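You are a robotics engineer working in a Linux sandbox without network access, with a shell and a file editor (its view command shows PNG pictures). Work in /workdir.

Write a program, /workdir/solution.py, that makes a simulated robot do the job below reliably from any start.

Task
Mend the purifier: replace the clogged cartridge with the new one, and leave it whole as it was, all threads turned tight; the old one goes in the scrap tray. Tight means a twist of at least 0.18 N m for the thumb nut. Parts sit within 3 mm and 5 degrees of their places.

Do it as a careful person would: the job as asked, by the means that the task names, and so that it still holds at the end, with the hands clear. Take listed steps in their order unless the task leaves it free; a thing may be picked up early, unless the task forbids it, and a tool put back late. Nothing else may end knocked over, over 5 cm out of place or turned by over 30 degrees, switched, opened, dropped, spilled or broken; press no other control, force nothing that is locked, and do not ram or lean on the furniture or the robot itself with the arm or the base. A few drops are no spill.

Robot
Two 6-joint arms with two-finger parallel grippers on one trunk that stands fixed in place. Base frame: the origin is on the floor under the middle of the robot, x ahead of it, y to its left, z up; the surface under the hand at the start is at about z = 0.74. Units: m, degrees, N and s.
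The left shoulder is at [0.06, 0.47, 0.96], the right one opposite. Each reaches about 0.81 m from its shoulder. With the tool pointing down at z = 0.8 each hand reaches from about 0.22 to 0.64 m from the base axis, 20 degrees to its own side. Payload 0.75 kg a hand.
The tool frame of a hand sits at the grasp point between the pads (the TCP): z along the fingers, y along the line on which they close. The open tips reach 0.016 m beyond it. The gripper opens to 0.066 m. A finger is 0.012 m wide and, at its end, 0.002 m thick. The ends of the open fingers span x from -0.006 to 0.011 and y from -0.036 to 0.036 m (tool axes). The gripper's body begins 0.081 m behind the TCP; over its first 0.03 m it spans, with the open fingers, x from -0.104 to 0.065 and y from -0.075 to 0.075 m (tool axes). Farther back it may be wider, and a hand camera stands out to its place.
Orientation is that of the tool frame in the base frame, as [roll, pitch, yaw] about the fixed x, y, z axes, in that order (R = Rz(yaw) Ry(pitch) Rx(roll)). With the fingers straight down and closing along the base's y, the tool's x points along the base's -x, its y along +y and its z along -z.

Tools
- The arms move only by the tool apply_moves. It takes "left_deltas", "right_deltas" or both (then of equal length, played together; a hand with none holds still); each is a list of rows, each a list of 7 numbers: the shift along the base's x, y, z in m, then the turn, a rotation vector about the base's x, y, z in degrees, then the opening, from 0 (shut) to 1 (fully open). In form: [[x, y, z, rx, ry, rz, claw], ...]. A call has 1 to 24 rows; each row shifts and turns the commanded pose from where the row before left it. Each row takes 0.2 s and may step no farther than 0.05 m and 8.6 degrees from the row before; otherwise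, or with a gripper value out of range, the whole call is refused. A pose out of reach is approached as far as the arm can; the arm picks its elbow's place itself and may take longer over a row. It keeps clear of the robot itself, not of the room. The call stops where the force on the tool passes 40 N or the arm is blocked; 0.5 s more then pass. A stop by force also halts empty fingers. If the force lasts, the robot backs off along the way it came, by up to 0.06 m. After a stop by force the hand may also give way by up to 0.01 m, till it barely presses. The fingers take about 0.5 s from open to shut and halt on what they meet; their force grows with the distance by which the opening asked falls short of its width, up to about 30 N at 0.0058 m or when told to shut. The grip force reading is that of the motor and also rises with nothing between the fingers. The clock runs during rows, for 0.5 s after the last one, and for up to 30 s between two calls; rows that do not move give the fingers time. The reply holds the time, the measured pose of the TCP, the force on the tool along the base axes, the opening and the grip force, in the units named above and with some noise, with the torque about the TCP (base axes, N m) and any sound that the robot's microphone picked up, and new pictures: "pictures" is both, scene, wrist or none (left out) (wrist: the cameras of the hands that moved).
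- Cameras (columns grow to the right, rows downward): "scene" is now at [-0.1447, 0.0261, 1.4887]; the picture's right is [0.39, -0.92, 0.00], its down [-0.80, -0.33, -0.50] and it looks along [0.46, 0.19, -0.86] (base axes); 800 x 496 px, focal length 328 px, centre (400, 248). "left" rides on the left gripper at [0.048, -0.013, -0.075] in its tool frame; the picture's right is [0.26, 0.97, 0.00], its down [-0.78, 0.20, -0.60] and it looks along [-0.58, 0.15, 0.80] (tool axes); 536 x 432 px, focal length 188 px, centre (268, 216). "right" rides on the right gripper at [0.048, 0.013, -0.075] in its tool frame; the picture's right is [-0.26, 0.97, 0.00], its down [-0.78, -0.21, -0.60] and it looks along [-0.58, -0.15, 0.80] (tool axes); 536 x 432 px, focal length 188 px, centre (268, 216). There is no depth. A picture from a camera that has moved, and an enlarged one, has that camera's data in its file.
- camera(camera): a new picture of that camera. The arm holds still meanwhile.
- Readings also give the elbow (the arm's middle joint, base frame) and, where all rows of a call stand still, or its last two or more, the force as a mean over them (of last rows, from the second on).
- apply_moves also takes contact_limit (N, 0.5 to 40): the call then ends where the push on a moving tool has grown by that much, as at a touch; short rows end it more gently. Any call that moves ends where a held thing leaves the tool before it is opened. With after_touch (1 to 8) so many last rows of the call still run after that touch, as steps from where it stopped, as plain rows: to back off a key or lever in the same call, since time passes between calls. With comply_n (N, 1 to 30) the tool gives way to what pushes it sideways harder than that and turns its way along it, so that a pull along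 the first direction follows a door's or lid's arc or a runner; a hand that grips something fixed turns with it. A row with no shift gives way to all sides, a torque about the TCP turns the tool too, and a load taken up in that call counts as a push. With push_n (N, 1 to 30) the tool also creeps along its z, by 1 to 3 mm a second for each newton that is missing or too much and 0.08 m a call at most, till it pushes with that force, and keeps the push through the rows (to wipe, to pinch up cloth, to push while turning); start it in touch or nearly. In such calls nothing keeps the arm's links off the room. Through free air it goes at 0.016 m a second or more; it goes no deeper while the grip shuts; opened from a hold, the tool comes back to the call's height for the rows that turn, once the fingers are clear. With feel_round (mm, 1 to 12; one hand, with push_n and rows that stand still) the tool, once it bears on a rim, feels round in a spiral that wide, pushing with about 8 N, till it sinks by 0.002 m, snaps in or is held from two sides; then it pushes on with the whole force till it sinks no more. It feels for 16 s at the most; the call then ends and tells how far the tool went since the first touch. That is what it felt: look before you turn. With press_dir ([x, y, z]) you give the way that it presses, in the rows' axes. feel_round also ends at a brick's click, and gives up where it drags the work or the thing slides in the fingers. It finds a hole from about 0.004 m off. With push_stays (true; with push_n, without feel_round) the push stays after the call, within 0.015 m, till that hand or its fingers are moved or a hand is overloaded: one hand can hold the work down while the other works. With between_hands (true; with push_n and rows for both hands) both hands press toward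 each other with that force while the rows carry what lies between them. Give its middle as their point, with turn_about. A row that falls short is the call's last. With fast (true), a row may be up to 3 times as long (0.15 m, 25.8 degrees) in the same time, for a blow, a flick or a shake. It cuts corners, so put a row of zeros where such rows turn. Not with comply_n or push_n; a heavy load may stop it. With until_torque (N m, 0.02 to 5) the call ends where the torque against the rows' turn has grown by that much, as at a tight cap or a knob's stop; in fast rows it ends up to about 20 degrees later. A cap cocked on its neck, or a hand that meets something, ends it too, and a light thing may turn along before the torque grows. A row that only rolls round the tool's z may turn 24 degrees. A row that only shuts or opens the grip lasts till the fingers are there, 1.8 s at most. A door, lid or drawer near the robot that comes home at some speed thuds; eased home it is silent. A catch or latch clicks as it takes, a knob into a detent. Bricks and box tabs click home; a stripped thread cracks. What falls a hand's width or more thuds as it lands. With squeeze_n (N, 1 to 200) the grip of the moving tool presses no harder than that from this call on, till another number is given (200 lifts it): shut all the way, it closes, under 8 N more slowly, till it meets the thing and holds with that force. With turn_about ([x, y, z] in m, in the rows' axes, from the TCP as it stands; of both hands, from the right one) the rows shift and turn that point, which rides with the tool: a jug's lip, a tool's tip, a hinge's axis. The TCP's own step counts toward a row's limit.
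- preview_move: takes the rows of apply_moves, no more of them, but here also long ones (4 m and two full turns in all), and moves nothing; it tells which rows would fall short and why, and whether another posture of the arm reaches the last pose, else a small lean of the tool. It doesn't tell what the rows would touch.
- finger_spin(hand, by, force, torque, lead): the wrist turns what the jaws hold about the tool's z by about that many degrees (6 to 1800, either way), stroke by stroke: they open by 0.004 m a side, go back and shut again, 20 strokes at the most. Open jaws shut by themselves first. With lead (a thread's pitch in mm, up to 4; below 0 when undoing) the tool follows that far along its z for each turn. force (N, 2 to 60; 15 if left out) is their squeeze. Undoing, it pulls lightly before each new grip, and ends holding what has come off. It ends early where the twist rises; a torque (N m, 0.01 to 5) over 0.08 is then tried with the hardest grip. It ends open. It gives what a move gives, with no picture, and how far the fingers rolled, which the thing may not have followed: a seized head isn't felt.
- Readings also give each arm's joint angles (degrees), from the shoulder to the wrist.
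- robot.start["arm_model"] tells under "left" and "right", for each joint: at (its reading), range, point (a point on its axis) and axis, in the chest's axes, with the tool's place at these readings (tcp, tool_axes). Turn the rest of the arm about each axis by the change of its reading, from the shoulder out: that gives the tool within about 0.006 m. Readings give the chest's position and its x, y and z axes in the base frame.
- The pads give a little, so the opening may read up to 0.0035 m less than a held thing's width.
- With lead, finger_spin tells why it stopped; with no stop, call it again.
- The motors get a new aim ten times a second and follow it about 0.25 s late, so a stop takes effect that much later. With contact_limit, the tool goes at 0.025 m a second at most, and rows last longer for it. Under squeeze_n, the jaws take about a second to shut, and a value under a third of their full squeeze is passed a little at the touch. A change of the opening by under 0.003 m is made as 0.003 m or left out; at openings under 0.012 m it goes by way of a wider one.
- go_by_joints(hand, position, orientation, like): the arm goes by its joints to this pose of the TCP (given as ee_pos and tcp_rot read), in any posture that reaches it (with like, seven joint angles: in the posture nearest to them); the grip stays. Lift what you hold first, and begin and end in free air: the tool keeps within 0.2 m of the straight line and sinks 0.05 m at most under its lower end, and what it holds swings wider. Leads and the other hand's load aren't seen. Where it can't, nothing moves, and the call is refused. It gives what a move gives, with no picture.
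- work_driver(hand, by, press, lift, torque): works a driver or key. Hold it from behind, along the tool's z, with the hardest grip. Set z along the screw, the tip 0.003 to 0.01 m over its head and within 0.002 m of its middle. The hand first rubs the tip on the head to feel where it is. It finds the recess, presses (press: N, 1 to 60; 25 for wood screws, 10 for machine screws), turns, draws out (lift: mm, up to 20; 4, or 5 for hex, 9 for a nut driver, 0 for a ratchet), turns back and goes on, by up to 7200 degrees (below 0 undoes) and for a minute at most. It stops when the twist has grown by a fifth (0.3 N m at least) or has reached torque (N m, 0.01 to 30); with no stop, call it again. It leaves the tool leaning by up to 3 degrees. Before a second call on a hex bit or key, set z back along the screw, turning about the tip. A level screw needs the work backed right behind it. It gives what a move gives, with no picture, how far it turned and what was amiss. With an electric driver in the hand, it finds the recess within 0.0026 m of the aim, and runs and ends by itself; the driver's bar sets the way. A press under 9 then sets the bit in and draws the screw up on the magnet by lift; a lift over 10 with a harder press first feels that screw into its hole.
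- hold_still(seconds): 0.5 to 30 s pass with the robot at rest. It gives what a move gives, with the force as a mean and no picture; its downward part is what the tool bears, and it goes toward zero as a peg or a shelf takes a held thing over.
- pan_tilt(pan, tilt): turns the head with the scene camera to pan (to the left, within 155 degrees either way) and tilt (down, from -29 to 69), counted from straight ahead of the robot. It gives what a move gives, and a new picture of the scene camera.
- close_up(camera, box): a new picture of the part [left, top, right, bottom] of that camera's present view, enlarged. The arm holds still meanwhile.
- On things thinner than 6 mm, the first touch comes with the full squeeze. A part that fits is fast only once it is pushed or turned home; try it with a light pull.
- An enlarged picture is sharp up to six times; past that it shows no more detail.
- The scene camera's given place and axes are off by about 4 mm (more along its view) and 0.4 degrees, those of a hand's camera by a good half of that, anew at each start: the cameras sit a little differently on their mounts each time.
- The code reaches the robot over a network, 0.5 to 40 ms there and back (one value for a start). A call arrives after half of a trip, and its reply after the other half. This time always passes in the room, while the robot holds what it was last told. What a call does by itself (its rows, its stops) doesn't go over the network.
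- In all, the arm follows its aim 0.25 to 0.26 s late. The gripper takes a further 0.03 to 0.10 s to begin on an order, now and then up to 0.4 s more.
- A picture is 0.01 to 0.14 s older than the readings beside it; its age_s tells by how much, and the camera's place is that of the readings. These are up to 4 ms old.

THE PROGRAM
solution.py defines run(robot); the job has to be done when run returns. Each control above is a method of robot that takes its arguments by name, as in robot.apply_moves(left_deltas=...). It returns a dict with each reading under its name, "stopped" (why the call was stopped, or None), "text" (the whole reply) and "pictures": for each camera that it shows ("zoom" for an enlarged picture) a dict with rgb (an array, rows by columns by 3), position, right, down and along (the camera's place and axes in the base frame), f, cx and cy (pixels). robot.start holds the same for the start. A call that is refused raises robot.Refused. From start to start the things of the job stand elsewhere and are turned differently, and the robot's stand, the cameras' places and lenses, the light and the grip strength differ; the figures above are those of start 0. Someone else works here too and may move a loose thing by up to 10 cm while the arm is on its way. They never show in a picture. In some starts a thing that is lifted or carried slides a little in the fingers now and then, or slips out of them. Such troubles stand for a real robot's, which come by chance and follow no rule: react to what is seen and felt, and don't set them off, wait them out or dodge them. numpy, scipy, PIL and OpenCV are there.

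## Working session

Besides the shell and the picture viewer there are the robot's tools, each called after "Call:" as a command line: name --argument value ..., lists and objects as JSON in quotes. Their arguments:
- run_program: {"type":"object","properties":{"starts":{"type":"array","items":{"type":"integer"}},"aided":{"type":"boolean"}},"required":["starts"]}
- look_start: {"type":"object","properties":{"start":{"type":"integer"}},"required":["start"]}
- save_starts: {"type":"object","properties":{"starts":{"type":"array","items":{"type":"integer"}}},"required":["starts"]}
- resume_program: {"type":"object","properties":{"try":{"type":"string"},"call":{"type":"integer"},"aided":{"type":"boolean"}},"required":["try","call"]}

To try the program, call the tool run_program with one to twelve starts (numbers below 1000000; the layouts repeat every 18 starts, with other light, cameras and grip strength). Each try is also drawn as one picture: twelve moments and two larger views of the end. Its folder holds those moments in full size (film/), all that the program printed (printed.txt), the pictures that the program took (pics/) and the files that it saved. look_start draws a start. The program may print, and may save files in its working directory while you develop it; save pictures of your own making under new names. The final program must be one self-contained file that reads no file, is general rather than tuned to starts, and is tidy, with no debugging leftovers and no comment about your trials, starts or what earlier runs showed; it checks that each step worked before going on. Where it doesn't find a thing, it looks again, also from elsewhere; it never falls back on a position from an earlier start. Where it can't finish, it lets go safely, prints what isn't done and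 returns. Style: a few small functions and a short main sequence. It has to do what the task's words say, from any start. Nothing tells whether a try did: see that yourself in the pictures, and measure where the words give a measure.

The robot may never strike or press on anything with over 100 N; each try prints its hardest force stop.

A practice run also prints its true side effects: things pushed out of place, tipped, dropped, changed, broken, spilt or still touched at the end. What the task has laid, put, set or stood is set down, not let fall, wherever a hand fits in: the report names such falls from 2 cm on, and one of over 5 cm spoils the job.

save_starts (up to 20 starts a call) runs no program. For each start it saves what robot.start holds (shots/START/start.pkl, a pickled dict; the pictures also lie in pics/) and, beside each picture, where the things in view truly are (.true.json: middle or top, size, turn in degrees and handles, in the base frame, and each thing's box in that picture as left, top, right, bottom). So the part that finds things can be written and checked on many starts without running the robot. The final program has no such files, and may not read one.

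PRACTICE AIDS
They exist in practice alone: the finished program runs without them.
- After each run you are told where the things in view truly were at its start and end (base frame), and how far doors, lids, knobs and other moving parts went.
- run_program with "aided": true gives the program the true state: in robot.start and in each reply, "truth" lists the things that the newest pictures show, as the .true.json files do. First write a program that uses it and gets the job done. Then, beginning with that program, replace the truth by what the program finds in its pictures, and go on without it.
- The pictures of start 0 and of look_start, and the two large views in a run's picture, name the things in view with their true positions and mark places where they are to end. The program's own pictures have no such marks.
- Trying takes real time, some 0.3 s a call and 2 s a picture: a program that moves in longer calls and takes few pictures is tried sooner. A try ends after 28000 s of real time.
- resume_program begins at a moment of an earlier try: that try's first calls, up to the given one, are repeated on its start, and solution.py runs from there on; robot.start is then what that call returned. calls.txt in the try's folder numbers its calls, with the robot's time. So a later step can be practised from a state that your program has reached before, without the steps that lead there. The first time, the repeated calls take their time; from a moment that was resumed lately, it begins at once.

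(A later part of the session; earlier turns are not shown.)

```bash
cd /workdir && sed -n 520,1010p solution.py
```

```text
        view.place()
    return x[6:]


CLOSED = [(62, 0, 18.3), (58.3, 0, 22), (29, 22, 130.5), (27.5, 130, 132), (14, 137, 147)]
FOOT = Shape(CLOSED, [(62, 18.3), (58.3, 22)])
HEAD = Shape(CLOSED, [(29, 122), (29, 130.5), (4.1, 147)], [(29, 122, 130.5)])
WHOLE = FOOT.under(HEAD, 0)
ARC = np.linspace(0, np.pi, 17)
SPOUT = np.r_[[(14.5, 46, z) for z in range(30, 105, 10)],
              np.c_[43.5 - 29 * np.cos(ARC), 46 + 0 * ARC, 111 + 26.5 * np.sin(ARC)]] / 1000


def fit_whole(view, near):
    """The closed purifier as seen through a camera whose tilt is not known yet."""
    foot, axes = fit(view, FOOT, near, reach=0.06, depth=0.02, tilt=0.05)[1:]
    head = fit(view, HEAD, foot, axes, reach=0.015, depth=0.01)[1] + 0.13 * axes[:, 2]
    pose = foot, align(UP, head - foot)
    return refine(view, WHOLE, pose, pose, np.array([0.02, 0.02, 0.02, 0.1, 0.1]), (5, 4, 3, 3, 2, 2, 1.5, 1, 1, 1))


def find_spout(views, foot):
    """The spout's path from the purifier's foot: the turn at which edges run along it rather than across."""
    def score(path):
        X, T, total = path + foot, unit(np.gradient(path, axis=0)), 0.0
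        for view in views:
            keep = view.shows(X) & ~WHOLE.hides(path, view.eye - foot)
            if keep.any():
                _, uv, normal = with_normals(view, X[keep], T[keep])
                half = 0.004 * view.f / ((X[keep] - view.eye) @ view.axes[:, 2:])
                band = uv[:, None] + normal[:, None] * (half * np.linspace(-1, 1, 13))[..., None]
                along = (view.edge(band, normal) - view.edge(band, normal[:, ::-1] * [1, -1])).mean(1)
                total += (along / (np.abs(along) + 0.05)).sum()
        return total

    return max((SPOUT @ turn(UP * yaw).T for yaw in np.radians(np.arange(0, 360, 3))), key=score)


# The table as a map of small cells.
CELL = 0.005
GRID = np.stack(np.meshgrid(np.arange(0.15, 0.7, CELL), np.arange(-0.6, 0.6, CELL), [TABLE], indexing="ij"), -1)[:, :, 0]


def cell_at(point):
    return tuple(np.round((point - GRID[0, 0])[:2] / CELL).astype(int))


def from_above(view, height=0.0):
    """Which cells show at this height, and how much redder, bluer and lighter than the table they are."""
    X = GRID + UP * height
    shown = view.shows(X)
    red, green, blue = np.moveaxis(view.sample(view.log, view.pixel(X)), -1, 0)
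    tint = np.stack([red - green, blue - green, green])
    if not shown.any():
        return shown, *tint
    wood = shown & (tint[1] <= np.percentile(tint[1][shown], 45))
    return shown, *(tint - np.median(tint[:, wood], axis=1)[:, None, None])


def blur(values, shown, size):
    total, weight = (ndimage.gaussian_filter(1.0 * field, size / CELL) for field in (values * shown, shown))
    return total / (weight + 1e-3)


def patches(view, radius, height):
    """Points of the table over which something of about this size stands out, the clearest first."""
    shown, red, blue, light = from_above(view, height)
    odd = ((np.abs(blue) > 0.14) | (light < -0.7)) & (red < 0.25)
    score = (blur(odd, shown, 0.5 * radius) - blur(odd, shown, 1.5 * radius)) * shown
    peaks = (score == ndimage.maximum_filter(score, 7)) & (score > 0.2)
    return GRID[peaks][np.argsort(-score[peaks])]


def room_on_table(views):
    """For each cell, how far the bare table reaches around it."""
    bare = np.zeros(GRID.shape[:2], bool)
    for view in views:
        shown, red, blue, light = from_above(view)
        bare |= shown & (blur(red, shown, 0.005) < 0.05) & (np.abs(blur(blue, shown, 0.004)) < 0.12) & (light > -0.6)
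    return ndimage.distance_transform_edt(np.pad(ndimage.binary_opening(bare), 1))[1:-1, 1:-1] * CELL


def tray_middle(view):
    """The middle of the red tray's floor, how much of the tray shows around it, and points along its rim."""
    shown, red, _, _ = from_above(view, 0.02)
    inside = ndimage.distance_transform_edt(ndimage.binary_closing(shown & (red > 0.25))) * CELL
    cell = np.unravel_index(ndimage.gaussian_filter(inside, 2).argmax(), inside.shape)
    rim = GRID[(inside == CELL) & (np.linalg.norm(GRID - GRID[cell], axis=-1) < 0.1)]
    return GRID[cell] + UP * 0.004, inside[cell], rim[::2] + UP * 0.03


# ---- The parts and the bench ----

BASE = Shape(CLOSED[:2] + [(35, 22, 30), (4, 30, 142)], 1000 * FOOT.rims)
NUT = Shape([(8.5, 0, 5), (13.5, 5, 15)], [(13.7, 14), (12.9, 15), (4.25, 15), (13.7, 4.5), (8.5, 0)],
            [(13.9, 5, 14), (8.5, 0, 4.5)])
NECK = 0.0045  # the narrow part under the nut's knurl
UPTURNED_NUT = Shape([(13.5, 5, 15)], [(13.7, 14), (12.9, 15), (5.25, 15 + 1000 * NECK), (13.7, 4.5)], [(13.9, 5, 14)])
# The clear housing is a tube with a loose lid; they are carried as one as long as they stay together.
HOUSING = Shape([(29, 0, 108.5), (27.5, 108, 110)], [(29, 100), (29, 108.5), (27.5, 110), (4.75, 110), (29, 0)],
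                [(29, 0, 108.5)])
BRIM = Shape(1000 * HOUSING.solids, [(29, 100), (29, 108.5), (27.5, 110)], [(29, 100, 108.5)])
WALL = Shape(1000 * HOUSING.solids, [(29, 0)], [(29, 0, 100)])
TUBE = Shape([(29, 0, 100)], [(29, 100), (26, 100), (29, 0)], [(29, 0, 100)])
LID = Shape([(26, 0, 6), (29, 6, 14.5), (27.5, 14, 16)], [(29, 6), (29, 14.5), (27.5, 16), (4.75, 16)], [(29, 6, 14.5)])
BLOCK = Shape([(20, 0, 22)], [(20, 22), (20, 0), (4.75, 20.5), (6.4, 22)], [(20, 0, 22)])
RING = Shape([(17, 0, 8)], [(17, 8), (17, 0), (5.8, 8)])
CARTRIDGE = Shape([(20, 0, 6), (19, 6, 54), (20, 54, 60)],
                  [(20, 60), (20, 54), (20, 6), (20, 0), (6.4, 60), (6.4, 0)], [(19.5, 6, 54)])
LOOKOUTS = [(0.31, 0.10, 0.0), (0.36, 0.22, 0.2), (0.33, 0.34, 0.0), (0.40, 0.40, 0.1), (0.28, 0.22, -0.1)]  # x, y, lean
ALOFT = 1.05  # a height at which the fingers clear even the tall things that are no part of the job
SECOND_LOOKS = [(ALOFT, 0.007, 0.53), (TABLE + 0.19, 0.0035, 0.47)]  # height, most stray, least share of the outline
TRUNK = [(0.0, 0.0, 0.215, 0.87), (-2.0, 0.0, 2.19, 0.81)]  # the robot's own stand, as obstacles
MEETING = np.array([0.31, 0.0, 1.03])  # where the hands pass things to each other
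NUDGES = [0.0007 * np.sqrt(k) * np.array([np.cos(2.4 * k), np.sin(2.4 * k), 0]) for k in range(16)]  # a search spiral
TIPPING = np.radians([-32, 43])  # the hand's lean before and after tipping a part over
SEEN_KNURLED, SEEN, SEATED, FOUND = 0.35, 0.42, 0.48, 0.6  # share of an outline that has to lie on edges
STROKE = 158  # the wrist rolls this many degrees to either side
LEAD = 0.00125 * 2 * STROKE / 360  # how far the nut travels in one stroke
PULL = 7.0  # a pull that only a thread withstands
TIGHT = 0.3  # the 0.18 N m asked for, plus the wrist's friction and a margin


class Part:
    """A part: its height on the purifier, the height at which the pads take it, and where it is now."""

    def __init__(self, name, shape, seat, hold, pad_x=0.003):
        self.name, self.shape, self.seat, self.hold = name, shape, seat, hold
        self.radius, _, self.height = shape.solids.max(0)
        self.width, self.opening = 2 * self.radius, min(2 * self.radius + 0.016, OPEN)
        self.pad, self.small = np.array([pad_x, 0.0, 0.010]), shape in (NUT, RING, BLOCK)
        self.foot, self.axes, self.upturned, self.spot = None, np.eye(3), False, None
        self.in_hand, self.lean, self.lift, self.sink = None, 0.0, 0.0, 0.0

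    @property
    def middle(self):
        return self.foot + self.axes[:, 2] * self.height / 2

    @property
    def lying(self):
        return abs(self.axes[2, 2]) < 0.5

    @property
    def stands(self):
        return not self.lying and not self.upturned

    @property
    def heading(self):
        return heading_of(self.axes[:, 2])

    @property
    def ground(self):
        """The level of what it rests on."""
        return self.middle[2] - self.radius if self.lying else self.foot[2] + NECK * self.upturned

    def tcp(self, R):
        """Where the tool goes to take it, with the fingertips clear of the ground."""
        p = self.foot + self.axes[:, 2] * self.hold - R @ self.pad
        return p + UP * (max(0.0, self.ground + 0.0027 - (p + FINGER[:2] @ R.T)[:, 2].min()) - self.sink)

    def hides(self, point, eye):
        return self.shape.hides(np.array([point - self.foot]) @ self.axes, (eye - self.foot) @ self.axes)[0]

    def flip(self):
        self.foot, self.axes = self.foot + self.axes[:, 2] * self.height, self.axes * [1, -1, -1]

    def ride(self, arm):
        """Take the pose that the hand gives it."""
        p, R = arm.pose
        self.foot, self.axes = p + R @ self.in_hand[0], R @ self.in_hand[1]

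    @property
    def across(self):
        return abs(self.in_hand[1][2, 2]) < 0.5

    def sit_in(self, arm):
        p, R = arm.pose
        self.in_hand = (self.foot - p) @ R, R.T @ self.axes


class Bench:
    """What is known of the table and the things on it."""

    def __init__(self, robot):
        self.robot, self.arms = robot, [Arm(robot, "left"), Arm(robot, "right")]
        self.body = Part("purifier", FOOT, 0.0, 0.0)
        self.nut = Part("thumb nut", NUT, 0.132, 0.0125, pad_x=0.0015)
        self.housing = Part("housing", HOUSING, 0.022, 0.084)
        self.lid = Part("lid", LID, 0.116, 0.013)
        self.block = Part("carbon block", BLOCK, 0.098, 0.0115)
        self.ring = Part("centring ring", RING, 0.090, 0.004)
        self.old = Part("clogged cartridge", CARTRIDGE, 0.030, 0.045)
        self.new = Part("new cartridge", CARTRIDGE, 0.030, 0.045)
        self.stack = [self.old, self.ring, self.block, self.housing, self.nut]
        self.loose, self.rim = [], []
        self.worker = self.spout = self.room = self.tray = None
        self.lean = 0.0

    def nearest_arm(self, p):
        return min(self.arms, key=lambda arm: np.linalg.norm(p - arm.points[1]))

    def other(self, arm):
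        return self.arms[arm is self.arms[0]]

    def holder(self, part):
        return next((arm for arm in self.arms if arm.load is part), None)

    def lean_for(self, part):
        """How far the working hand leans with this part; the nut is turned about the hand's own axis."""
        return self.lean * (part is not self.nut)

    def place_stack(self):
        for part in self.stack:
            part.foot, part.axes = self.body.foot + UP * (part.seat + part.lift), np.eye(3)

    def shape(self):
        """The purifier with the parts that are on it now; those that have play on the rod only hide its edges."""
        shape = BASE
        for part in self.stack:
            solid = Shape([1000 * np.array([part.radius, 0, part.height + 0.01 * (part is self.nut)])], [])
            shape = shape.under(HOUSING if part.shape is HOUSING else solid, part.seat)
        return shape

    def obstacles(self):
        """Upright cylinders as x, y, radius and top."""
        rows = TRUNK + [(*self.body.foot[:2], radius, TABLE + top) for radius, _, top in self.shape().solids]
        rows += [(x, y, 0.008, z + 0.005) for x, y, z in self.spout[8::2] + self.body.foot]
        rows += [(x, y, 0.003, z) for x, y, z in self.rim]
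        rows += [(*part.middle[:2], part.radius + 0.015 * part.lying, part.foot[2] + part.height) for part in self.loose]
        return np.array(rows)


# ---- Choosing postures and places ----

def hand_points(opening):
    """Points on the fingers and in the gripper's body, in tool axes."""
    finger = np.concatenate([np.linspace(FINGER[a], FINGER[b], 7) for a, b in ((2, 9), (3, 5), (0, 8), (1, 4), (5, 9))])
    finger = finger + [0, opening / 2, 0]
    body = [point for count, levels in ((11, [-0.078]), (5, [-0.11, -0.14, -0.17, -0.2])) for point in
            itertools.product(np.linspace(-0.104, 0.065, count), np.linspace(-0.075, 0.075, count), levels)]
    return np.r_[finger, finger * [1, -1, 1], body]


def margins(bench, arm, part, point, R, rise):
    """For each of these tool axes, the room and the reach that are left with the pads at this point."""
    p, things = point - R @ part.pad, bench.obstacles()
    things = things[np.linalg.norm(things[:, :2] - point[:2], axis=1) > 0.02]
    X = (hand_points(part.opening) @ R.transpose(0, 2, 1) + p[:, None])[:, :, None]
    clear = np.maximum(np.linalg.norm(X[..., :2] - things[:, :2], axis=-1) - things[:, 2], X[..., 2] - things[:, 3])
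    spare = np.minimum(arm.spare_reach(p, R), arm.spare_reach(p + UP * rise, R))
    return np.minimum(clear.min((1, 2)), spare + 0.01).clip(max=0.025)


def posture(bench, arm, part, point, lean, rise=0.06, headings=None, ask=False):
    """The margin and the tool axes of the best way to bring the pads to this point and lift them from it.

    For several leans at one heading, the hand leans sideways: that keeps the wrist from going straight.
    With ask, a way that passes close to the robot's stand has to be cleared by a preview.
    """
    if headings is None:
        turns = [-90, -75, 75, 90] if np.ndim(lean) else np.arange(-135, 136, 15)
        headings = arm.bearing(point) + np.radians(turns)
    R = np.array([[tool_axes(heading, each) for heading in headings] for each in np.atleast_1d(lean)])
    awkward = np.abs((headings - arm.bearing(point) + np.pi) % (2 * np.pi) - np.pi)
    margin = np.min([margins(bench, arm, part, point, axes, rise) for axes in R], 0) - 0.003 * awkward - (awkward > 2.6)
    for room, axes in sorted(zip(margin, R[0]), key=lambda way: -way[0])[:8]:
        if not (ask and point[0] < 0.27 and arm.meets_body(point - axes @ part.pad, axes)):
            return room, axes
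    return -1.0, R[0, margin.argmax()]


def rod_posture(bench, part, lean):
    point = bench.body.foot + UP * (part.seat + part.hold)
    return posture(bench, bench.worker, part, point, lean, ROD + 0.01 - part.seat)


def free_spot(bench, arm, part, lean, booked=()):
    """The place on the bare table where this hand has the most room for this part."""
    choice = (-1.0, None)
    others = [(other, other.middle) for other in bench.loose] + [(other, other.spot) for other in booked]
    for spot, room in zip(GRID[::2, ::2].reshape(-1, 3), bench.room[::2, ::2].ravel()):
        limits = [0.025, room - part.radius - 0.015, spot[0] - 0.225, 0.25 * (0.60 - spot[0]),
                  np.linalg.norm(spot - arm.points[1]) - 0.31]
        penalty = 0.02 * np.linalg.norm(spot - arm.points[1]) + 0.04 * max(0.0, 0.32 - spot[0])
        for other, place in others:
            gap = np.linalg.norm((spot - place)[:2]) - part.radius - other.radius
            limits.append(gap - (0.055 if {part, other} == {bench.housing, bench.block} else 0.02))
            penalty += 0.05 * max(0.0, 0.14 - gap) * (bench.housing in (part, other))
        if min(limits) - penalty > max(choice[0], -0.035):
            margin = min(*limits, posture(bench, arm, part, spot + UP * part.hold, lean, 0.165)[0])
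            choice = best([choice, (margin - penalty, spot)])
    if choice[0] < -0.035:
        raise Trouble(f"there is no room for the {part.name}")
    return choice[1]


# ---- Finding things ----

def over(arm, point, height=ALOFT):
    """The pose from which this hand's camera looks down on a point."""
    R = tool_axes(arm.bearing(point))
    return arm.within_reach(np.r_[point[:2], height] + 0.02 * R[:, 0], R), R


def wide_views(bench, arm, near=None, count=len(LOOKOUTS)):
    """Pictures of the table from one place after another, the first from over this point."""
    poses = [(np.array([x, y * arm.sign, 1.06]), tool_axes(0, lean)) for x, y, lean in LOOKOUTS[:count]]
    if near is not None:
        poses.insert(0, over(arm, near))
    for p, R in poses:
        arm.travel(p, R)
        yield arm.look()


def lies(bench, part, point):
    """The poses in which a part may rest over this point of the table, each with the slack of its level and tilt."""
    yield point + UP * 0.006, np.eye(3), *((0.02, 0.05) if part is bench.body else (0.008, 0.003))
    if part is bench.ring:
        yield point + UP * bench.block.height, np.eye(3), 0.005, 0.003
    if part.shape is CARTRIDGE or part.small and bench.room[cell_at(point)] > 0:
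        for heading in np.radians(np.arange(0, 360 if part is bench.nut else 180, 30)):
            axis = np.array([np.cos(heading), np.sin(heading), 0])
            foot = point + UP * part.radius - axis * part.height / 2
            yield foot, np.c_[UP, np.cross(axis, UP), axis], 0.005, (0.2, 0.003)


def on_its_head(view, nut):
    """An upturned nut looks like an upright one sunk by its neck; it is told by its hole, which opens higher up."""
    view = view.coarse(nut.foot, 0.00025)
    holes = [trace(view, Shape([], 1000 * shape.rims[2]), nut.foot, nut.axes) for shape in (NUT, UPTURNED_NUT)]
    top, neck = (best_shifts(view, X, normal, np.eye(3)[:, :2], 0.001)[0][0] for X, _, normal in holes)
    return neck > top - 0.15


def examine(bench, view, part, point):
    """Quality, foot and axes of each way that the part may rest there; a fit that is much hidden counts less."""
    cover = None if part is bench.body else (bench.shape(), bench.body.foot, np.eye(3))
    for p, R, depth, tilt in lies(bench, part, point):
        quality, p, R = fit(view, part.shape, p, R, 0.025, depth, tilt, cover)
        shown = len(trace(view, part.shape, p, R, cover)[0]) / len(part.shape.outline((view.eye - p) @ R)[0])
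        yield quality * min(1.0, shown / 0.7), p, R


def sightings(bench, part):
    """Search the table with one hand's camera and then the other's: each view and pose that look like the part.

    The clear housing shows by its lid. The bare tube has no colour, so it is looked for along the way it was carried.
    """
    last = part.foot
    first = bench.arms[0] if last is None else bench.nearest_arm(last)
    known = [other for other in [bench.body] + bench.loose if other is not part and other.foot is not None
             and {part, other} != {bench.ring, bench.block}]
    for arm in (first, bench.other(first)):
        bench.other(arm).withdraw()
        for view in wide_views(bench, arm, last):
            points = patches(view, part.radius, 0.105 if part.shape is HOUSING else min(part.height / 2, 0.03))
            points = [point for point in (np.linspace(last, bench.body.foot, 5) if part.shape is TUBE else points)
                      if all(np.linalg.norm((point - other.middle)[:2]) > other.radius + 0.01 for other in known)]
            for point, close in [(point, arm.look(point + UP * 0.03, part.radius + 0.04)) for point in points[:4]]:
                quality, foot, axes = best(examine(bench, close, part, point))
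                middle = foot + axes[:, 2] * part.height / 2
                if quality > FOUND - 0.05 * part.small and not any(other.hides(middle, close.eye) for other in known):
                    yield close, foot, axes


def confirm(arm, part):
    """Whether a sighting stays put when seen from right above, and a small part from nearer too; a print does not."""
    for height, stray, least in SECOND_LOOKS[:1 + part.small]:
        before = part.middle
        arm.travel(*over(arm, part.foot, height))
        if not see(arm, part, 0.011, 0.004, least=least) or np.linalg.norm((part.middle - before)[:2]) > stray:
            return False
    return True


def find(bench, part):
    """Take the first sighting of a part that is borne out; the purifier is too large to be mistaken."""
    last = part.foot, part.axes
    for view, part.foot, part.axes in sightings(bench, part):
        if part is bench.body:
            return
        part.upturned = part is bench.nut and not part.lying and on_its_head(view, part)
        part.foot = part.foot + UP * max(0.0, TABLE - part.ground)
        if confirm(view.arm, part):
            return
    part.foot, part.axes = last
    raise Trouble(f"the {part.name} is nowhere to be seen")


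def find_tray(bench):
    for arm in bench.arms[::-1]:
        for view in wide_views(bench, arm, bench.tray):
            middle, inside, rim = tray_middle(view)
            if inside > 0.045:
                bench.tray, bench.rim = middle, rim
                return arm.withdraw()
        arm.withdraw()
    raise Trouble("the scrap tray is nowhere to be seen")


def calibrate(bench, arm):
    """Look at the closed purifier from four sides and fit the arm's joint offsets to what shows."""
    foot, views = bench.body.foot, []
    bench.other(arm).withdraw()
    for back, side, height in ((0.07, 0.0, 0.27), (0.04, 0.6, 0.22), (0.04, -0.6, 0.22), (0.03, 0.0, 0.2)):
        R = tool_axes(arm.bearing(foot) + side)
        p = arm.within_reach(foot + UP * height + (back + 0.02) * R[:, 0], R)
        arm.travel(p, R)
        arm.play([[0, 0, 0, 0, 0, 0, arm.claw]])
        views.append(arm.look([foot + UP * 0.02, foot + UP * 0.13], 0.07))
        sights = [(view, *fit_whole(view, foot)) for view in views]
        sights = [(view, p, R) for view, quality, p, R in sights if quality > FOUND]
        if sights:
            foot = calibrate_joints(arm, sights)
        for view in views:
            view.place()
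    if len(sights) < 2:
        raise Trouble("the purifier does not show clearly")
    return foot, views


def reconcile(arms, feet):
    """Turn each arm's reckoning about its first joint till both put the purifier at the same place."""
    levers = np.array([np.cross(arm.axes[0], foot - arm.points[0]) for arm, foot in zip(arms, feet)])
    turns = np.linalg.solve(levers[:, :2].T * [1, -1], (feet[1] - feet[0])[:2])
    for arm, angle in zip(arms, turns):
        arm.offsets[0] += angle
    return feet[1] + levers[1] * turns[1]


def survey(bench):
    """Calibrate both arms on the purifier, then find the free table, the tray and the new cartridge."""
    for arm in sorted(bench.arms, key=lambda arm: -arm.sign * arm.pose[0][1]):
        arm.withdraw()
    for arm in bench.arms:
        calibrate_camera(arm)
    find(bench, bench.body)
    bench.worker = bench.nearest_arm(bench.body.foot)
    arms = bench.other(bench.worker), bench.worker
    feet, views = zip(*(calibrate(bench, arm) for arm in arms))
    bench.spout = find_spout(views[1], feet[1])
    bench.body.foot = reconcile(arms, feet)
    leans = np.radians([0, 6, 12, 18, 24])
    bench.lean = max(leans, key=lambda lean: min(rod_posture(bench, bench.housing, lean)[0], 0.012) - 0.001 * lean)
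    bench.room = room_on_table(list(wide_views(bench, bench.worker, count=3)))
    bench.worker.withdraw()
    find_tray(bench)
    find(bench, bench.new)
    bench.loose = [bench.new]


def see_purifier(bench, reach=0.008):
    """Correct the purifier's place at the height of the rod's tip; it slides easily."""
    arm, body, cover = bench.worker, bench.body, None
    if arm.load:
        arm.load.ride(arm)
        cover = arm.load.shape, arm.load.foot, arm.load.axes
    view = arm.look([body.foot + UP * 0.02, body.foot + UP * 0.08], 0.06)
    quality, foot, axes = fit(view, bench.shape(), body.foot, reach=reach, depth=0.002, tilt=0.004, cover=cover)
    if quality < SEEN:
        raise Trouble("the purifier is not where it was")
    body.foot = foot + (axes[:, 2] - UP) * 0.13
    bench.place_stack()


def see(arm, part, reach, depth=0.003, tilt=None, least=SEEN, shape=None):
    """Correct a part's pose from a new picture; false if it is not there."""
    view = arm.look([part.foot, part.foot + part.axes[:, 2] * part.height], part.radius + reach)
    shape = shape or (UPTURNED_NUT if part.upturned else part.shape)
    tilt = tilt or ((0.1, 0.003) if part.lying else 0.003)
    quality, foot, axes = fit(view, shape, part.foot, part.axes, reach, depth, tilt)
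    if quality > least:
        part.foot, part.axes = foot, axes
    return quality > least


def see_lid(bench, arm, view):
    """Place the held housing by its lid. If the fingers have the lid alone, the two go separately from now on."""
    housing, lid, (p, R) = bench.housing, bench.lid, arm.pose
    rise = lid.seat - housing.seat
    guess = housing.foot + housing.axes[:, 2] * rise + 0.012 * R[:, 2]
    quality, lid.foot, lid.axes = fit(view, LID, guess, housing.axes, 0.01, 0.016, 0.15)
    if quality < FOUND:
        return
    pose = fit(view, HOUSING, lid.foot - lid.axes[:, 2] * rise, lid.axes, 0.002, 0.002, 0.02)[1:]
    wall = refine(view.coarse(lid.foot, 0.00025), WALL, pose, pose, np.ones(5), [1.5])[0]
    (housing.foot, housing.axes), slid = pose, (lid.foot - p) @ R[:, 2]
    if slid > 0.025 or slid > 0.004 and wall < FOUND:
        arm.load, lid.lean = lid, housing.lean
        lid.sit_in(arm)
        housing.shape, housing.foot, housing.axes = TUBE, bench.body.foot, np.eye(3)
```

```bash
cd /workdir && sed -n 1010,1566p solution.py
```

```text
        housing.shape, housing.foot, housing.axes = TUBE, bench.body.foot, np.eye(3)
        bench.loose.append(housing)
        raise Trouble("the housing slipped out from under its lid")


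def see_held(bench, arm):
    """Measure how the load sits between the fingers; it may have slid, and a cartridge may have swung as well."""
    part, (p, R) = arm.load, arm.pose
    part.ride(arm)
    view = arm.look([part.foot, part.foot + part.axes[:, 2] * part.height], part.radius + 0.01)
    if part.shape is HOUSING:
        see_lid(bench, arm, view)
    tilt, swings = 0.005 if part.small else 0.03, range(-50, 51, 10) if part.shape is CARTRIDGE else [0]
    fits = [(SEEN, part.foot, part.axes), fit(view, part.shape, part.foot, part.axes, 0.006, 0.004, tilt)]
    for swing in turn(np.outer(np.radians(swings), R[:, 1])):
        foot = p + swing @ (part.foot - p) + 0.005 * R[:, 2]
        quality, *pose = fit(view, part.shape, foot, swing @ part.axes, 0.02, 0.012, tilt)
        if quality > FOUND - 0.04:
            fits.append((quality - 0.04, *pose))
    _, part.foot, part.axes = best(fits)
    part.sit_in(arm)


# ---- Taking, passing and putting down ----

def shut_on(arm, part):
    """Shut the free fingers and make sure by their gap that they hold this part; else aim higher or lower next."""
    if arm.support < TOUCH:
        arm.grip(0)
    if not -0.0045 < arm.width - part.width < 0.002:
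        part.sink += 0.001 * np.sign(part.width - arm.width)
        raise Trouble(f"the fingers missed the {part.name}")


def take(bench, arm, part):
    shut_on(arm, part)
    part.sit_in(arm)
    part.in_hand[0][1] = -part.in_hand[1][1, 2] * part.hold
    arm.load = part
    for group in (bench.stack, bench.loose):
        if part in group:
            group.remove(part)


def let_go(arm):
    part, arm.load = arm.load, None
    part.ride(arm)
    arm.release(part.opening)


def grasp_posture(bench, arm, part):
    if part in bench.stack:
        part.lean = bench.lean
        return rod_posture(bench, part, part.lean)[1]
    if not part.lying:
        part.lean = bench.lean_for(part) * (arm is bench.worker)
        return posture(bench, arm, part, part.foot + UP * part.hold, part.lean, ask=True)[1]
    part.lean = 0.0
    R = posture(bench, arm, part, part.middle, 0.0, headings=part.heading + np.array([0, np.pi]), ask=True)[1]
    if R[:, 0] @ part.axes[:, 2] > 0:
        part.flip()
    return R


def pick(bench, arm, part, approach=grasp_posture):
    """Come down on a part, looking at it on the way, take it and lift it clear."""
    on_rod = part in bench.stack
    bench.place_stack()
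    bench.other(arm).withdraw()
    arm.grip(part.opening)
    for above, reach in ((0.10, 0.025), (0.032, 0.006)):
        R = approach(bench, arm, part)
        arm.travel(arm.within_reach(part.tcp(R) + UP * above, R), R)
        if on_rod:
            see_purifier(bench, reach)
        elif not see(arm, part, reach, least=SEEN_KNURLED if part is bench.nut else SEEN):
            raise Trouble(f"the {part.name} is not where it was")
    R = approach(bench, arm, part) if part.lying else R
    for above in (0.016, 0.004, 0.0):
        arm.go(part.tcp(R) + UP * above, R, step=0.006)
    arm.trim(part.tcp(R), np.zeros(3), level=True)
    if arm.support > TOUCH and part.small and not on_rod:
        arm.move(arm.pose[0] + UP * 0.0015, R, touch=True)
    take(bench, arm, part)
    rise = ROD + 0.01 - part.seat if on_rod else 0.03
    arm.go(arm.pose[0] + UP * rise, R, step=0.008, touch=True)


def offer(arm, R, toward):
    """Hold the cartridge out between the arms, along this direction."""
    part = arm.load
    R = align(R @ part.in_hand[1][:, 2], toward) @ R
    arm.travel(MEETING - toward * part.height / 2 - R @ part.in_hand[0], R)
    part.ride(arm)


def hand_over(bench, giver):
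    """Pass a cartridge to the other hand, which takes it by the free end."""
    part, taker = giver.load, bench.other(giver)
    toward = np.array([0.0, giver.sign, 0.0])
    taker.withdraw()
    taker.grip(OPEN)
    sideways = [tool_axes(-arm.sign * np.pi / 2, np.pi / 2) @ turn(UP * arm.sign * roll)
                for arm, roll in ((giver, -np.pi / 2), (taker, np.pi))]
    R = tool_axes(giver.sign * np.pi / 2) if part.across else sideways[0]
    offer(giver, R, toward)
    see_held(bench, giver)
    offer(giver, R, toward)
    part.flip()
    for back, reach, depth in ((0.11, 0.02, 0.015), (0.06, 0.008, 0.005), (0.032, 0.005, 0.003)):
        R = align(sideways[1][:, 2], -part.axes[:, 2]) @ sideways[1]
        taker.go(part.tcp(R) - back * R[:, 2], R)
        if not see(taker, part, reach, depth, 0.05):
            raise Trouble(f"the {taker.side} hand does not see the {part.name} that it is to take")
    for back in (0.016, 0.0):
        taker.go(part.tcp(R) - back * R[:, 2], R, step=0.006)
    take(bench, taker, part)
    giver.load, part.lean = None, 0.0
    giver.grip(OPEN)
    p, R = giver.pose
    giver.go(p - 0.07 * R[:, 2], R, step=0.012)
    giver.withdraw()


def pass_to(bench, arm, part):
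    """Hand a cartridge over till this hand has it by one end."""
    while bench.holder(part) is not arm or part.across:
        hand_over(bench, bench.holder(part))


def upright(part, R):
    """These tool axes, turned so that the held part stands straight."""
    return align(R @ part.in_hand[1][:, 2], UP) @ R


def lower(arm, foot, R, beyond):
    """Let the load down in short steps till something bears it; how far above this point its foot is then."""
    goal, z = foot - R @ arm.load.in_hand[0], arm.pose[0][2]
    while z > goal[2] - beyond and arm.support < TOUCH:
        z -= 0.0025 if arm.support < 0.6 * TOUCH else 0.001
        if not arm.move(np.r_[goal[:2], z], R, touch=True):
            break
    return arm.pose[0][2] - goal[2]


def leave(bench, arm):
    """Let go of the load on the table and lift the hand from it."""
    bench.loose.append(arm.load)
    let_go(arm)
    arm.go(arm.pose[0] + UP * 0.045, arm.pose[1], step=0.01)


def set_down(bench, arm, spot):
    """Stand the load on this spot, let go, and look that it stands."""
    part = arm.load
    for _ in range(2):
        R = posture(bench, arm, part, spot + UP * part.hold, part.lean)[1]
        arm.travel(spot + UP * 0.04 - R @ part.in_hand[0], R)
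        see_held(bench, arm)
        if part.axes[2, 2] > 0.99:
            break
        part.lean = np.arctan2(*-part.in_hand[1][::2, 2])
    R = upright(part, R)
    arm.go(spot + UP * 0.011 - R @ part.in_hand[0], R, step=0.007)
    arm.trim(spot, part.in_hand[0])
    if lower(arm, spot, R, 0.016) < -0.012:
        raise Trouble(f"nothing bears the {part.name} where it is to stand")
    leave(bench, arm)
    part.axes = np.eye(3)
    if not see(arm, part, 0.008):
        raise Trouble(f"the {part.name} does not stand where it was put")


def lay(bench, arm, spot, R):
    """Put the load down on this spot with the hand at these axes, whichever way up that leaves it."""
    part = arm.load
    foot = spot - R @ part.in_hand[1][:, 2] * part.height / 2
    arm.travel(foot + UP * (np.hypot(part.radius, part.height / 2) + 0.02) - R @ part.in_hand[0], R)
    lower(arm, foot, R, 0.005)
    leave(bench, arm)


def fetch_ways(bench, arm, part):
    """The margin, tool axes and lean for taking a stray part, leaning as little as the things around it allow."""
    headings = part.heading + np.array([0, np.pi]) if part.lying else None
    ways = [(*posture(bench, arm, part, part.middle, lean, headings=headings, ask=True), lean)
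            for lean in np.radians(range(-24, 25, 8))]
    return max(ways, key=lambda way: min(way[0], 0.01) - 0.001 * abs(way[2]))


def fetch_posture(bench, arm, part):
    margin, R, part.lean = fetch_ways(bench, arm, part)
    if margin < -0.02:
        raise Trouble(f"no hand fits in where the {part.name} lies")
    return R


def make_way(bench, part):
    """Set aside each tall thing that stands so close to a part that the hand does not fit in."""
    booked = [other for other in bench.stack + [part] if other.spot is not None]
    for other in (bench.housing, bench.new):
        near = other in bench.loose and np.linalg.norm((other.middle - part.middle)[:2]) < 0.13
        if near and fetch_ways(bench, bench.worker, part)[0] < 0.002:
            other.spot = free_spot(bench, bench.worker, other, bench.lean, booked)
            persist(bench, other, partial(carry, bench, other, park))


def tip_posture(heading, bench, arm, part):
    """Tool axes for taking a part so that leaning the other way turns it a quarter toward standing."""
    part.lean = TIPPING[1]
    return tool_axes(part.heading if part.lying else heading, TIPPING[0])


def stand_up(bench, part):
    """Fetch a small part that lies wrong or hemmed in to the free table, and tip it there till it stands."""
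    arm, approach = bench.worker, fetch_posture
    if not arm.load:
        make_way(bench, part)
    point = part.foot + UP * part.hold
    if part.stands and (arm.load or posture(bench, arm, part, point, bench.lean_for(part), ask=True)[0] > -0.003):
        return
    spot = free_spot(bench, arm, part, TIPPING)
    heading = heading_of(-posture(bench, arm, part, spot + UP * part.hold, TIPPING)[1][:, 0])
    for _ in range(6):
        if not arm.load:
            pick(bench, arm, part, approach)
        backward = part.across and part.in_hand[1][0, 2] > 0
        lay(bench, arm, spot, tool_axes(heading + np.pi * backward, part.lean))
        find(bench, part)
        if part.stands:
            return
        if part is not bench.nut and np.cos(part.heading - heading) < 0:
            part.flip()
        in_line = not part.lying or np.cos(part.heading - heading) > 0.9
        in_place = np.linalg.norm(part.middle - spot) < 0.04
        approach = partial(tip_posture, heading) if in_line and in_place else fetch_posture
    raise Trouble(f"the {part.name} does not come to stand")


def park(bench, part):
    set_down(bench, bench.worker, bench.block.foot + UP * bench.block.height if part is bench.ring else part.spot)


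def book_spots(bench):
    booked = []
    for part in (bench.block, bench.housing, bench.nut):
        part.spot = free_spot(bench, bench.worker, part, bench.lean_for(part), booked)
        booked.append(part)


def make_ready(bench, part):
    """Stand a cartridge that lies on its side, or that is out of reach, before the working hand."""
    if not bench.holder(part):
        reach = posture(bench, bench.worker, part, part.foot + UP * part.hold, bench.lean)[0]
        if part in bench.stack or reach > 0 and not part.lying:
            return
        pick(bench, bench.nearest_arm(part.foot), part)
    pass_to(bench, bench.worker, part)
    set_down(bench, bench.worker, free_spot(bench, bench.worker, part, 0.0))


def scrap(bench, part):
    """Stand the old cartridge in the tray, with whichever hand reaches there."""
    arm = bench.nearest_arm(bench.tray)
    pass_to(bench, arm, part)
    for view in wide_views(bench, arm, bench.tray + 0.06 * unit((bench.tray - arm.points[1]) * [1, 1, 0])):
        middle, inside, _ = tray_middle(view)
        if inside > 0.04:
            bench.tray = middle
            set_down(bench, arm, middle)
            return arm.withdraw()
    raise Trouble("the scrap tray is nowhere to be seen")


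# ---- Work on the rod ----

def over_rod(bench, R, stages):
    """Bring the load's hole over the rod, down through these heights of its foot; the tool axes for it."""
    arm, part = bench.worker, bench.worker.load
    arm.travel(arm.within_reach(bench.body.foot + UP * (ROD + 0.025) - R @ part.in_hand[0], R), R)
    see_held(bench, arm)
    R = upright(part, R)
    for height, reach in zip(stages, (0.025, 0.004, 0.004)):
        see_purifier(bench, reach)
        arm.go(bench.body.foot + UP * height - R @ part.in_hand[0], R, step=0.006)
    return R


def slide_on(bench, R, entry):
    """Lower the load to its seat; where it catches, lift it a little and try beside that place."""
    arm, part, gap = bench.worker, bench.worker.load, 1.0
    for nudge in NUDGES:
        seat, axis = bench.body.foot + UP * part.seat + nudge, UP
        if gap > entry - part.seat - 0.004:
            arm.trim(seat, part.in_hand[0] + part.in_hand[1][:, 2] * (ROD - entry))
        elif part is bench.housing and gap < 0.012:
            axis = UP - nudge / part.height
        elif part is bench.new and gap < part.height:
            seat, axis = seat - nudge, UP + 0.5 * nudge / part.height
        gap = lower(arm, seat, align(UP, axis) @ R, 0.012)
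        if gap < (0.0055 if part is bench.housing else 0.015):
            return
        arm.move(arm.pose[0] + UP * 0.005, R, touch=True)
        see_held(bench, arm)
        see_purifier(bench)
        R = upright(part, R)
    raise Trouble(f"the {part.name} does not go down the rod")


def is_seated(bench, part):
    """Look from over the rod whether a part sits at its place; of the housing, the loose lid tells that."""
    arm = bench.worker
    R = rod_posture(bench, part, bench.lean)[1]
    arm.travel(arm.within_reach(bench.body.foot + UP * (ROD + 0.03) - R @ part.pad, R), R)
    see_purifier(bench, 0.025)
    seat, shape = part.foot[2], BRIM if part.shape is HOUSING else part.shape
    return see(arm, part, 0.004, least=SEATED, shape=shape) and part.foot[2] < seat + 0.004


def thread(bench, part):
    """Put the held part back on the rod, and look that it sits at its place."""
    arm = bench.worker
    entry = ROD - 0.094 * (part is bench.housing)
    R = over_rod(bench, rod_posture(bench, part, part.lean)[1], (ROD + 0.014, entry + 0.012, entry + 0.006))
    slide_on(bench, R, entry)
    let_go(arm)
    bench.stack.append(part)
    arm.go(arm.pose[0] + UP * max(0.03, TABLE + ROD + 0.025 - arm.pose[0][2]), R, step=0.012)
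    if not is_seated(bench, part):
        raise Trouble(f"the {part.name} does not sit at its place")


def hover_over_nut(bench):
    arm, nut = bench.worker, bench.nut
    R = tool_axes(arm.bearing(nut.foot))
    bench.other(arm).withdraw()
    arm.grip(nut.opening)
    arm.travel(arm.within_reach(nut.tcp(R) + UP * 0.05, R), R)
    see_purifier(bench, 0.025)
    arm.go(nut.tcp(R) + UP * 0.014, R, step=0.008)
    arm.go(nut.tcp(R), R, step=0.006)


def grip_nut(bench, twist):
    """Roll the open hand to this twist, close it on the nut and bear down, so that the purifier stays put."""
    arm, nut = bench.worker, bench.nut
    bench.place_stack()
    if arm.adrift or np.linalg.norm(nut.tcp(arm.pose[1]) - arm.pose[0]) > 0.01:
        hover_over_nut(bench)
    arm.roll(twist - arm.twist)
    see_purifier(bench)
    expected = nut.foot
    if not see(arm, nut, 0.004, least=SEEN_KNURLED):
        raise Trouble("the thumb nut does not show on the rod")
    nut.foot, nut.axes = (nut.foot + expected) / 2, np.eye(3)
    nut.lift = nut.foot[2] - bench.body.foot[2] - nut.seat
    R = tool_axes(arm.bearing(nut.foot) + np.radians(twist))
    if np.linalg.norm(nut.tcp(R) - arm.pose[0]) + 0.15 * np.hypot(*arm.pose[1][:2, 2]) > 0.005:
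        arm.move(nut.tcp(R), R)
    arm.trim(nut.tcp(R), np.zeros(3), level=True)
    shut_on(arm, nut)
    nut.sit_in(arm)
    arm.move(arm.pose[0] - UP * 0.006, arm.pose[1], touch=True)


def comes_away(arm):
    """Pull lightly on what the fingers hold: true if it follows, else the hand eases back."""
    p, R = arm.pose
    for rise in np.arange(0.001, 0.03, 0.0015):
        arm.move(p + UP * rise, R, touch=True)
        if arm.support < -PULL:
            arm.move(p, R, touch=True)
            return False
        if arm.pose[0][2] > p[2] + 0.0055:
            break
    return True


def unscrew(bench):
    """Turn the nut off, stroke by stroke, till it follows a light pull."""
    arm, nut = bench.worker, bench.nut
    for _ in range(16):
        grip_nut(bench, -STROKE)
        arm.roll(2 * STROKE)
        nut.lift += LEAD
        if nut.lift > 0.0055 and comes_away(arm) and arm.width > nut.width - 0.006:
            arm.load = nut
            return bench.stack.remove(nut)
        arm.release(nut.opening)
    raise Trouble("the thumb nut does not come off")


def start_nut(bench, nut):
    """Set the held nut on the rod's tip and turn it till its thread holds against a light pull."""
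    arm = bench.worker
    for nudge in NUDGES[:10:2]:
        R = over_rod(bench, tool_axes(arm.bearing(bench.body.foot) + np.radians(STROKE)), (ROD + 0.012, ROD + 0.005))
        if abs(nut.in_hand[0][0]) > 0.0045:
            break
        arm.trim(bench.body.foot + nudge, nut.in_hand[0])
        lower(arm, bench.body.foot + UP * ROD + nudge, R, 0.012)
        arm.roll(-STROKE - arm.twist, step=12)
        if not comes_away(arm):
            let_go(arm)
            nut.lift = 0.007
            return bench.stack.append(nut)
    park(bench, nut)
    raise Trouble("the thumb nut does not take the thread as it is held")


def tighten(bench):
    """Run the nut down, slowly near its seat, and turn on till the wrist reads well over the twist asked."""
    arm, nut = bench.worker, bench.nut
    if nut not in bench.stack:
        carry(bench, nut, start_nut)
    for _ in range(16):
        grip_nut(bench, STROKE)
        stopped = not arm.roll(-STROKE - arm.twist, step=3 if nut.lift < 0.0035 else 15, until_torque=0.2)
        for _ in range(10):
            if arm.torque > TIGHT or not stopped and arm.torque < 0.12:
                break
            arm.roll(-1.5)
        tight = arm.torque > TIGHT
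        nut.lift -= LEAD * (not stopped)
        arm.release(nut.opening)
        if tight and nut.lift > 0.005:
            raise Trouble("the thumb nut jams above its seat")
        if tight:
            return
    raise Trouble("the thumb nut does not get tight")


# ---- The job ----

def carry(bench, part, deliver):
    """Take a part from wherever it is now, unless a hand has it already, and deliver it."""
    if part is bench.lid and bench.housing.shape is HOUSING:
        return
    if deliver is thread and part in bench.stack and is_seated(bench, part):
        return
    if part is bench.nut and part in bench.stack:
        unscrew(bench)
    if part is bench.new:
        make_ready(bench, part)
    if not bench.holder(part):
        pick(bench, bench.nearest_arm(part.foot) if part is bench.old and part in bench.loose else bench.worker, part)
    deliver(bench, part)


def back_off(bench, arm):
    """After a mishap: note where a lost load must have gone, and get the hand clear."""
    if arm.lost_load:
        part = arm.load
        let_go(arm)
        on_rod = np.linalg.norm((part.foot - bench.body.foot)[:2]) < 0.008 and part.foot[2] < TABLE + ROD + 0.012
        (bench.stack if on_rod else bench.loose).append(part)
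        part.foot, part.axes = np.r_[part.foot[:2], TABLE], np.eye(3)
    if not arm.load and arm.claw < 0.5:
        arm.grip(max(0.045, arm.width + 0.012))
    p, R = arm.pose
    if p[2] < 1.0 and R[2, 2] < -0.7:
        arm.move(p + UP * 0.05, R, step=0.012, touch=True)
    elif R[2, 2] > -0.7 and not arm.load:
        arm.move(p - 0.05 * R[:, 2], R, step=0.012, touch=True)


def look_for(bench, part):
    """Free the hand and find a stray part: on the rod if it was last near there, else on the table."""
    if bench.holder(bench.lid):
        set_down(bench, bench.worker, free_spot(bench, bench.worker, bench.lid, bench.lean, [bench.housing]))
    last = part.foot
    if np.linalg.norm((last - bench.body.foot)[:2]) < 0.05 and all(other.seat != part.seat for other in bench.stack):
        bench.loose.remove(part)
        bench.stack.append(part)
        with suppress(Trouble):
            if is_seated(bench, part):
                return
        bench.loose.append(bench.stack.pop())
        part.foot = part.spot if part.shape is TUBE else last
    find(bench, part)


def recheck(bench, part):
    """Find again what may have been shoved: the purifier, or the tall things that could hide a small stray part."""
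    if part not in bench.loose:
        return find(bench, bench.body)
    for other in (bench.new, bench.housing):
        if part.small and other in bench.loose:
            with suppress(Trouble):
                find(bench, other)


def persist(bench, part, step):
    """Run a step; after a mishap, look for its part again and start the step anew."""
    for attempt in range(7):
        try:
            if attempt:
                for arm in bench.arms:
                    back_off(bench, arm)
                if attempt > 1 and bench.worker:
                    recheck(bench, part)
                if attempt > 2 and part in bench.stack:
                    bench.stack.remove(part)
                    bench.loose.append(part)
                if part in bench.loose:
                    look_for(bench, part)
                if part and part.small and part not in bench.stack:
                    stand_up(bench, part)
            return step()
        except (Trouble, bench.robot.Refused) as trouble:
            print("Mishap:", trouble)
    raise Trouble("the mishaps go on")


def clear_hands(bench):
    """Stand whatever a hand still holds on the table, and take both hands away."""
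    for arm in bench.arms:
        try:
            if arm.load:
                back_off(bench, arm)
            if arm.load:
                spot = free_spot(bench, arm, arm.load, arm.load.lean)
                lay(bench, arm, spot, posture(bench, arm, arm.load, spot + UP * arm.load.hold, arm.load.lean)[1])
        except (Trouble, bench.robot.Refused) as trouble:
            print("Mishap:", trouble)
        try:
            back_off(bench, arm)
            arm.withdraw()
        except (Trouble, bench.robot.Refused) as trouble:
            print("Mishap:", trouble)


def steps(bench):
    """The job as a list of steps: what each is, the part that it concerns, and how it is done."""
    def moving(words, parts, deliver):
        return [(words.format(part.name), part, partial(carry, bench, part, deliver)) for part in parts]

    return [("look the table over", None, partial(survey, bench)),
            ("stand the new cartridge ready", bench.new, partial(make_ready, bench, bench.new)),
            ("find room for the parts", None, partial(book_spots, bench)),
            *moving("take the {} off", (bench.nut, bench.housing, bench.block, bench.ring), park),
            *moving("put the {} in the scrap tray", (bench.old,), scrap),
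            *moving("put the {} on", (bench.new, bench.ring, bench.block, bench.housing, bench.lid), thread),
            *moving("start the {} on its thread", (bench.nut,), start_nut),
            ("turn the thumb nut tight", bench.nut, partial(tighten, bench))]


def run(robot):
    bench = Bench(robot)
    todo = steps(bench)
    try:
        while todo:
            persist(bench, *todo[0][1:])
            todo.pop(0)
    except Trouble:
        print("Not done:", "; ".join(step[0] for step in todo))
    clear_hands(bench)
```

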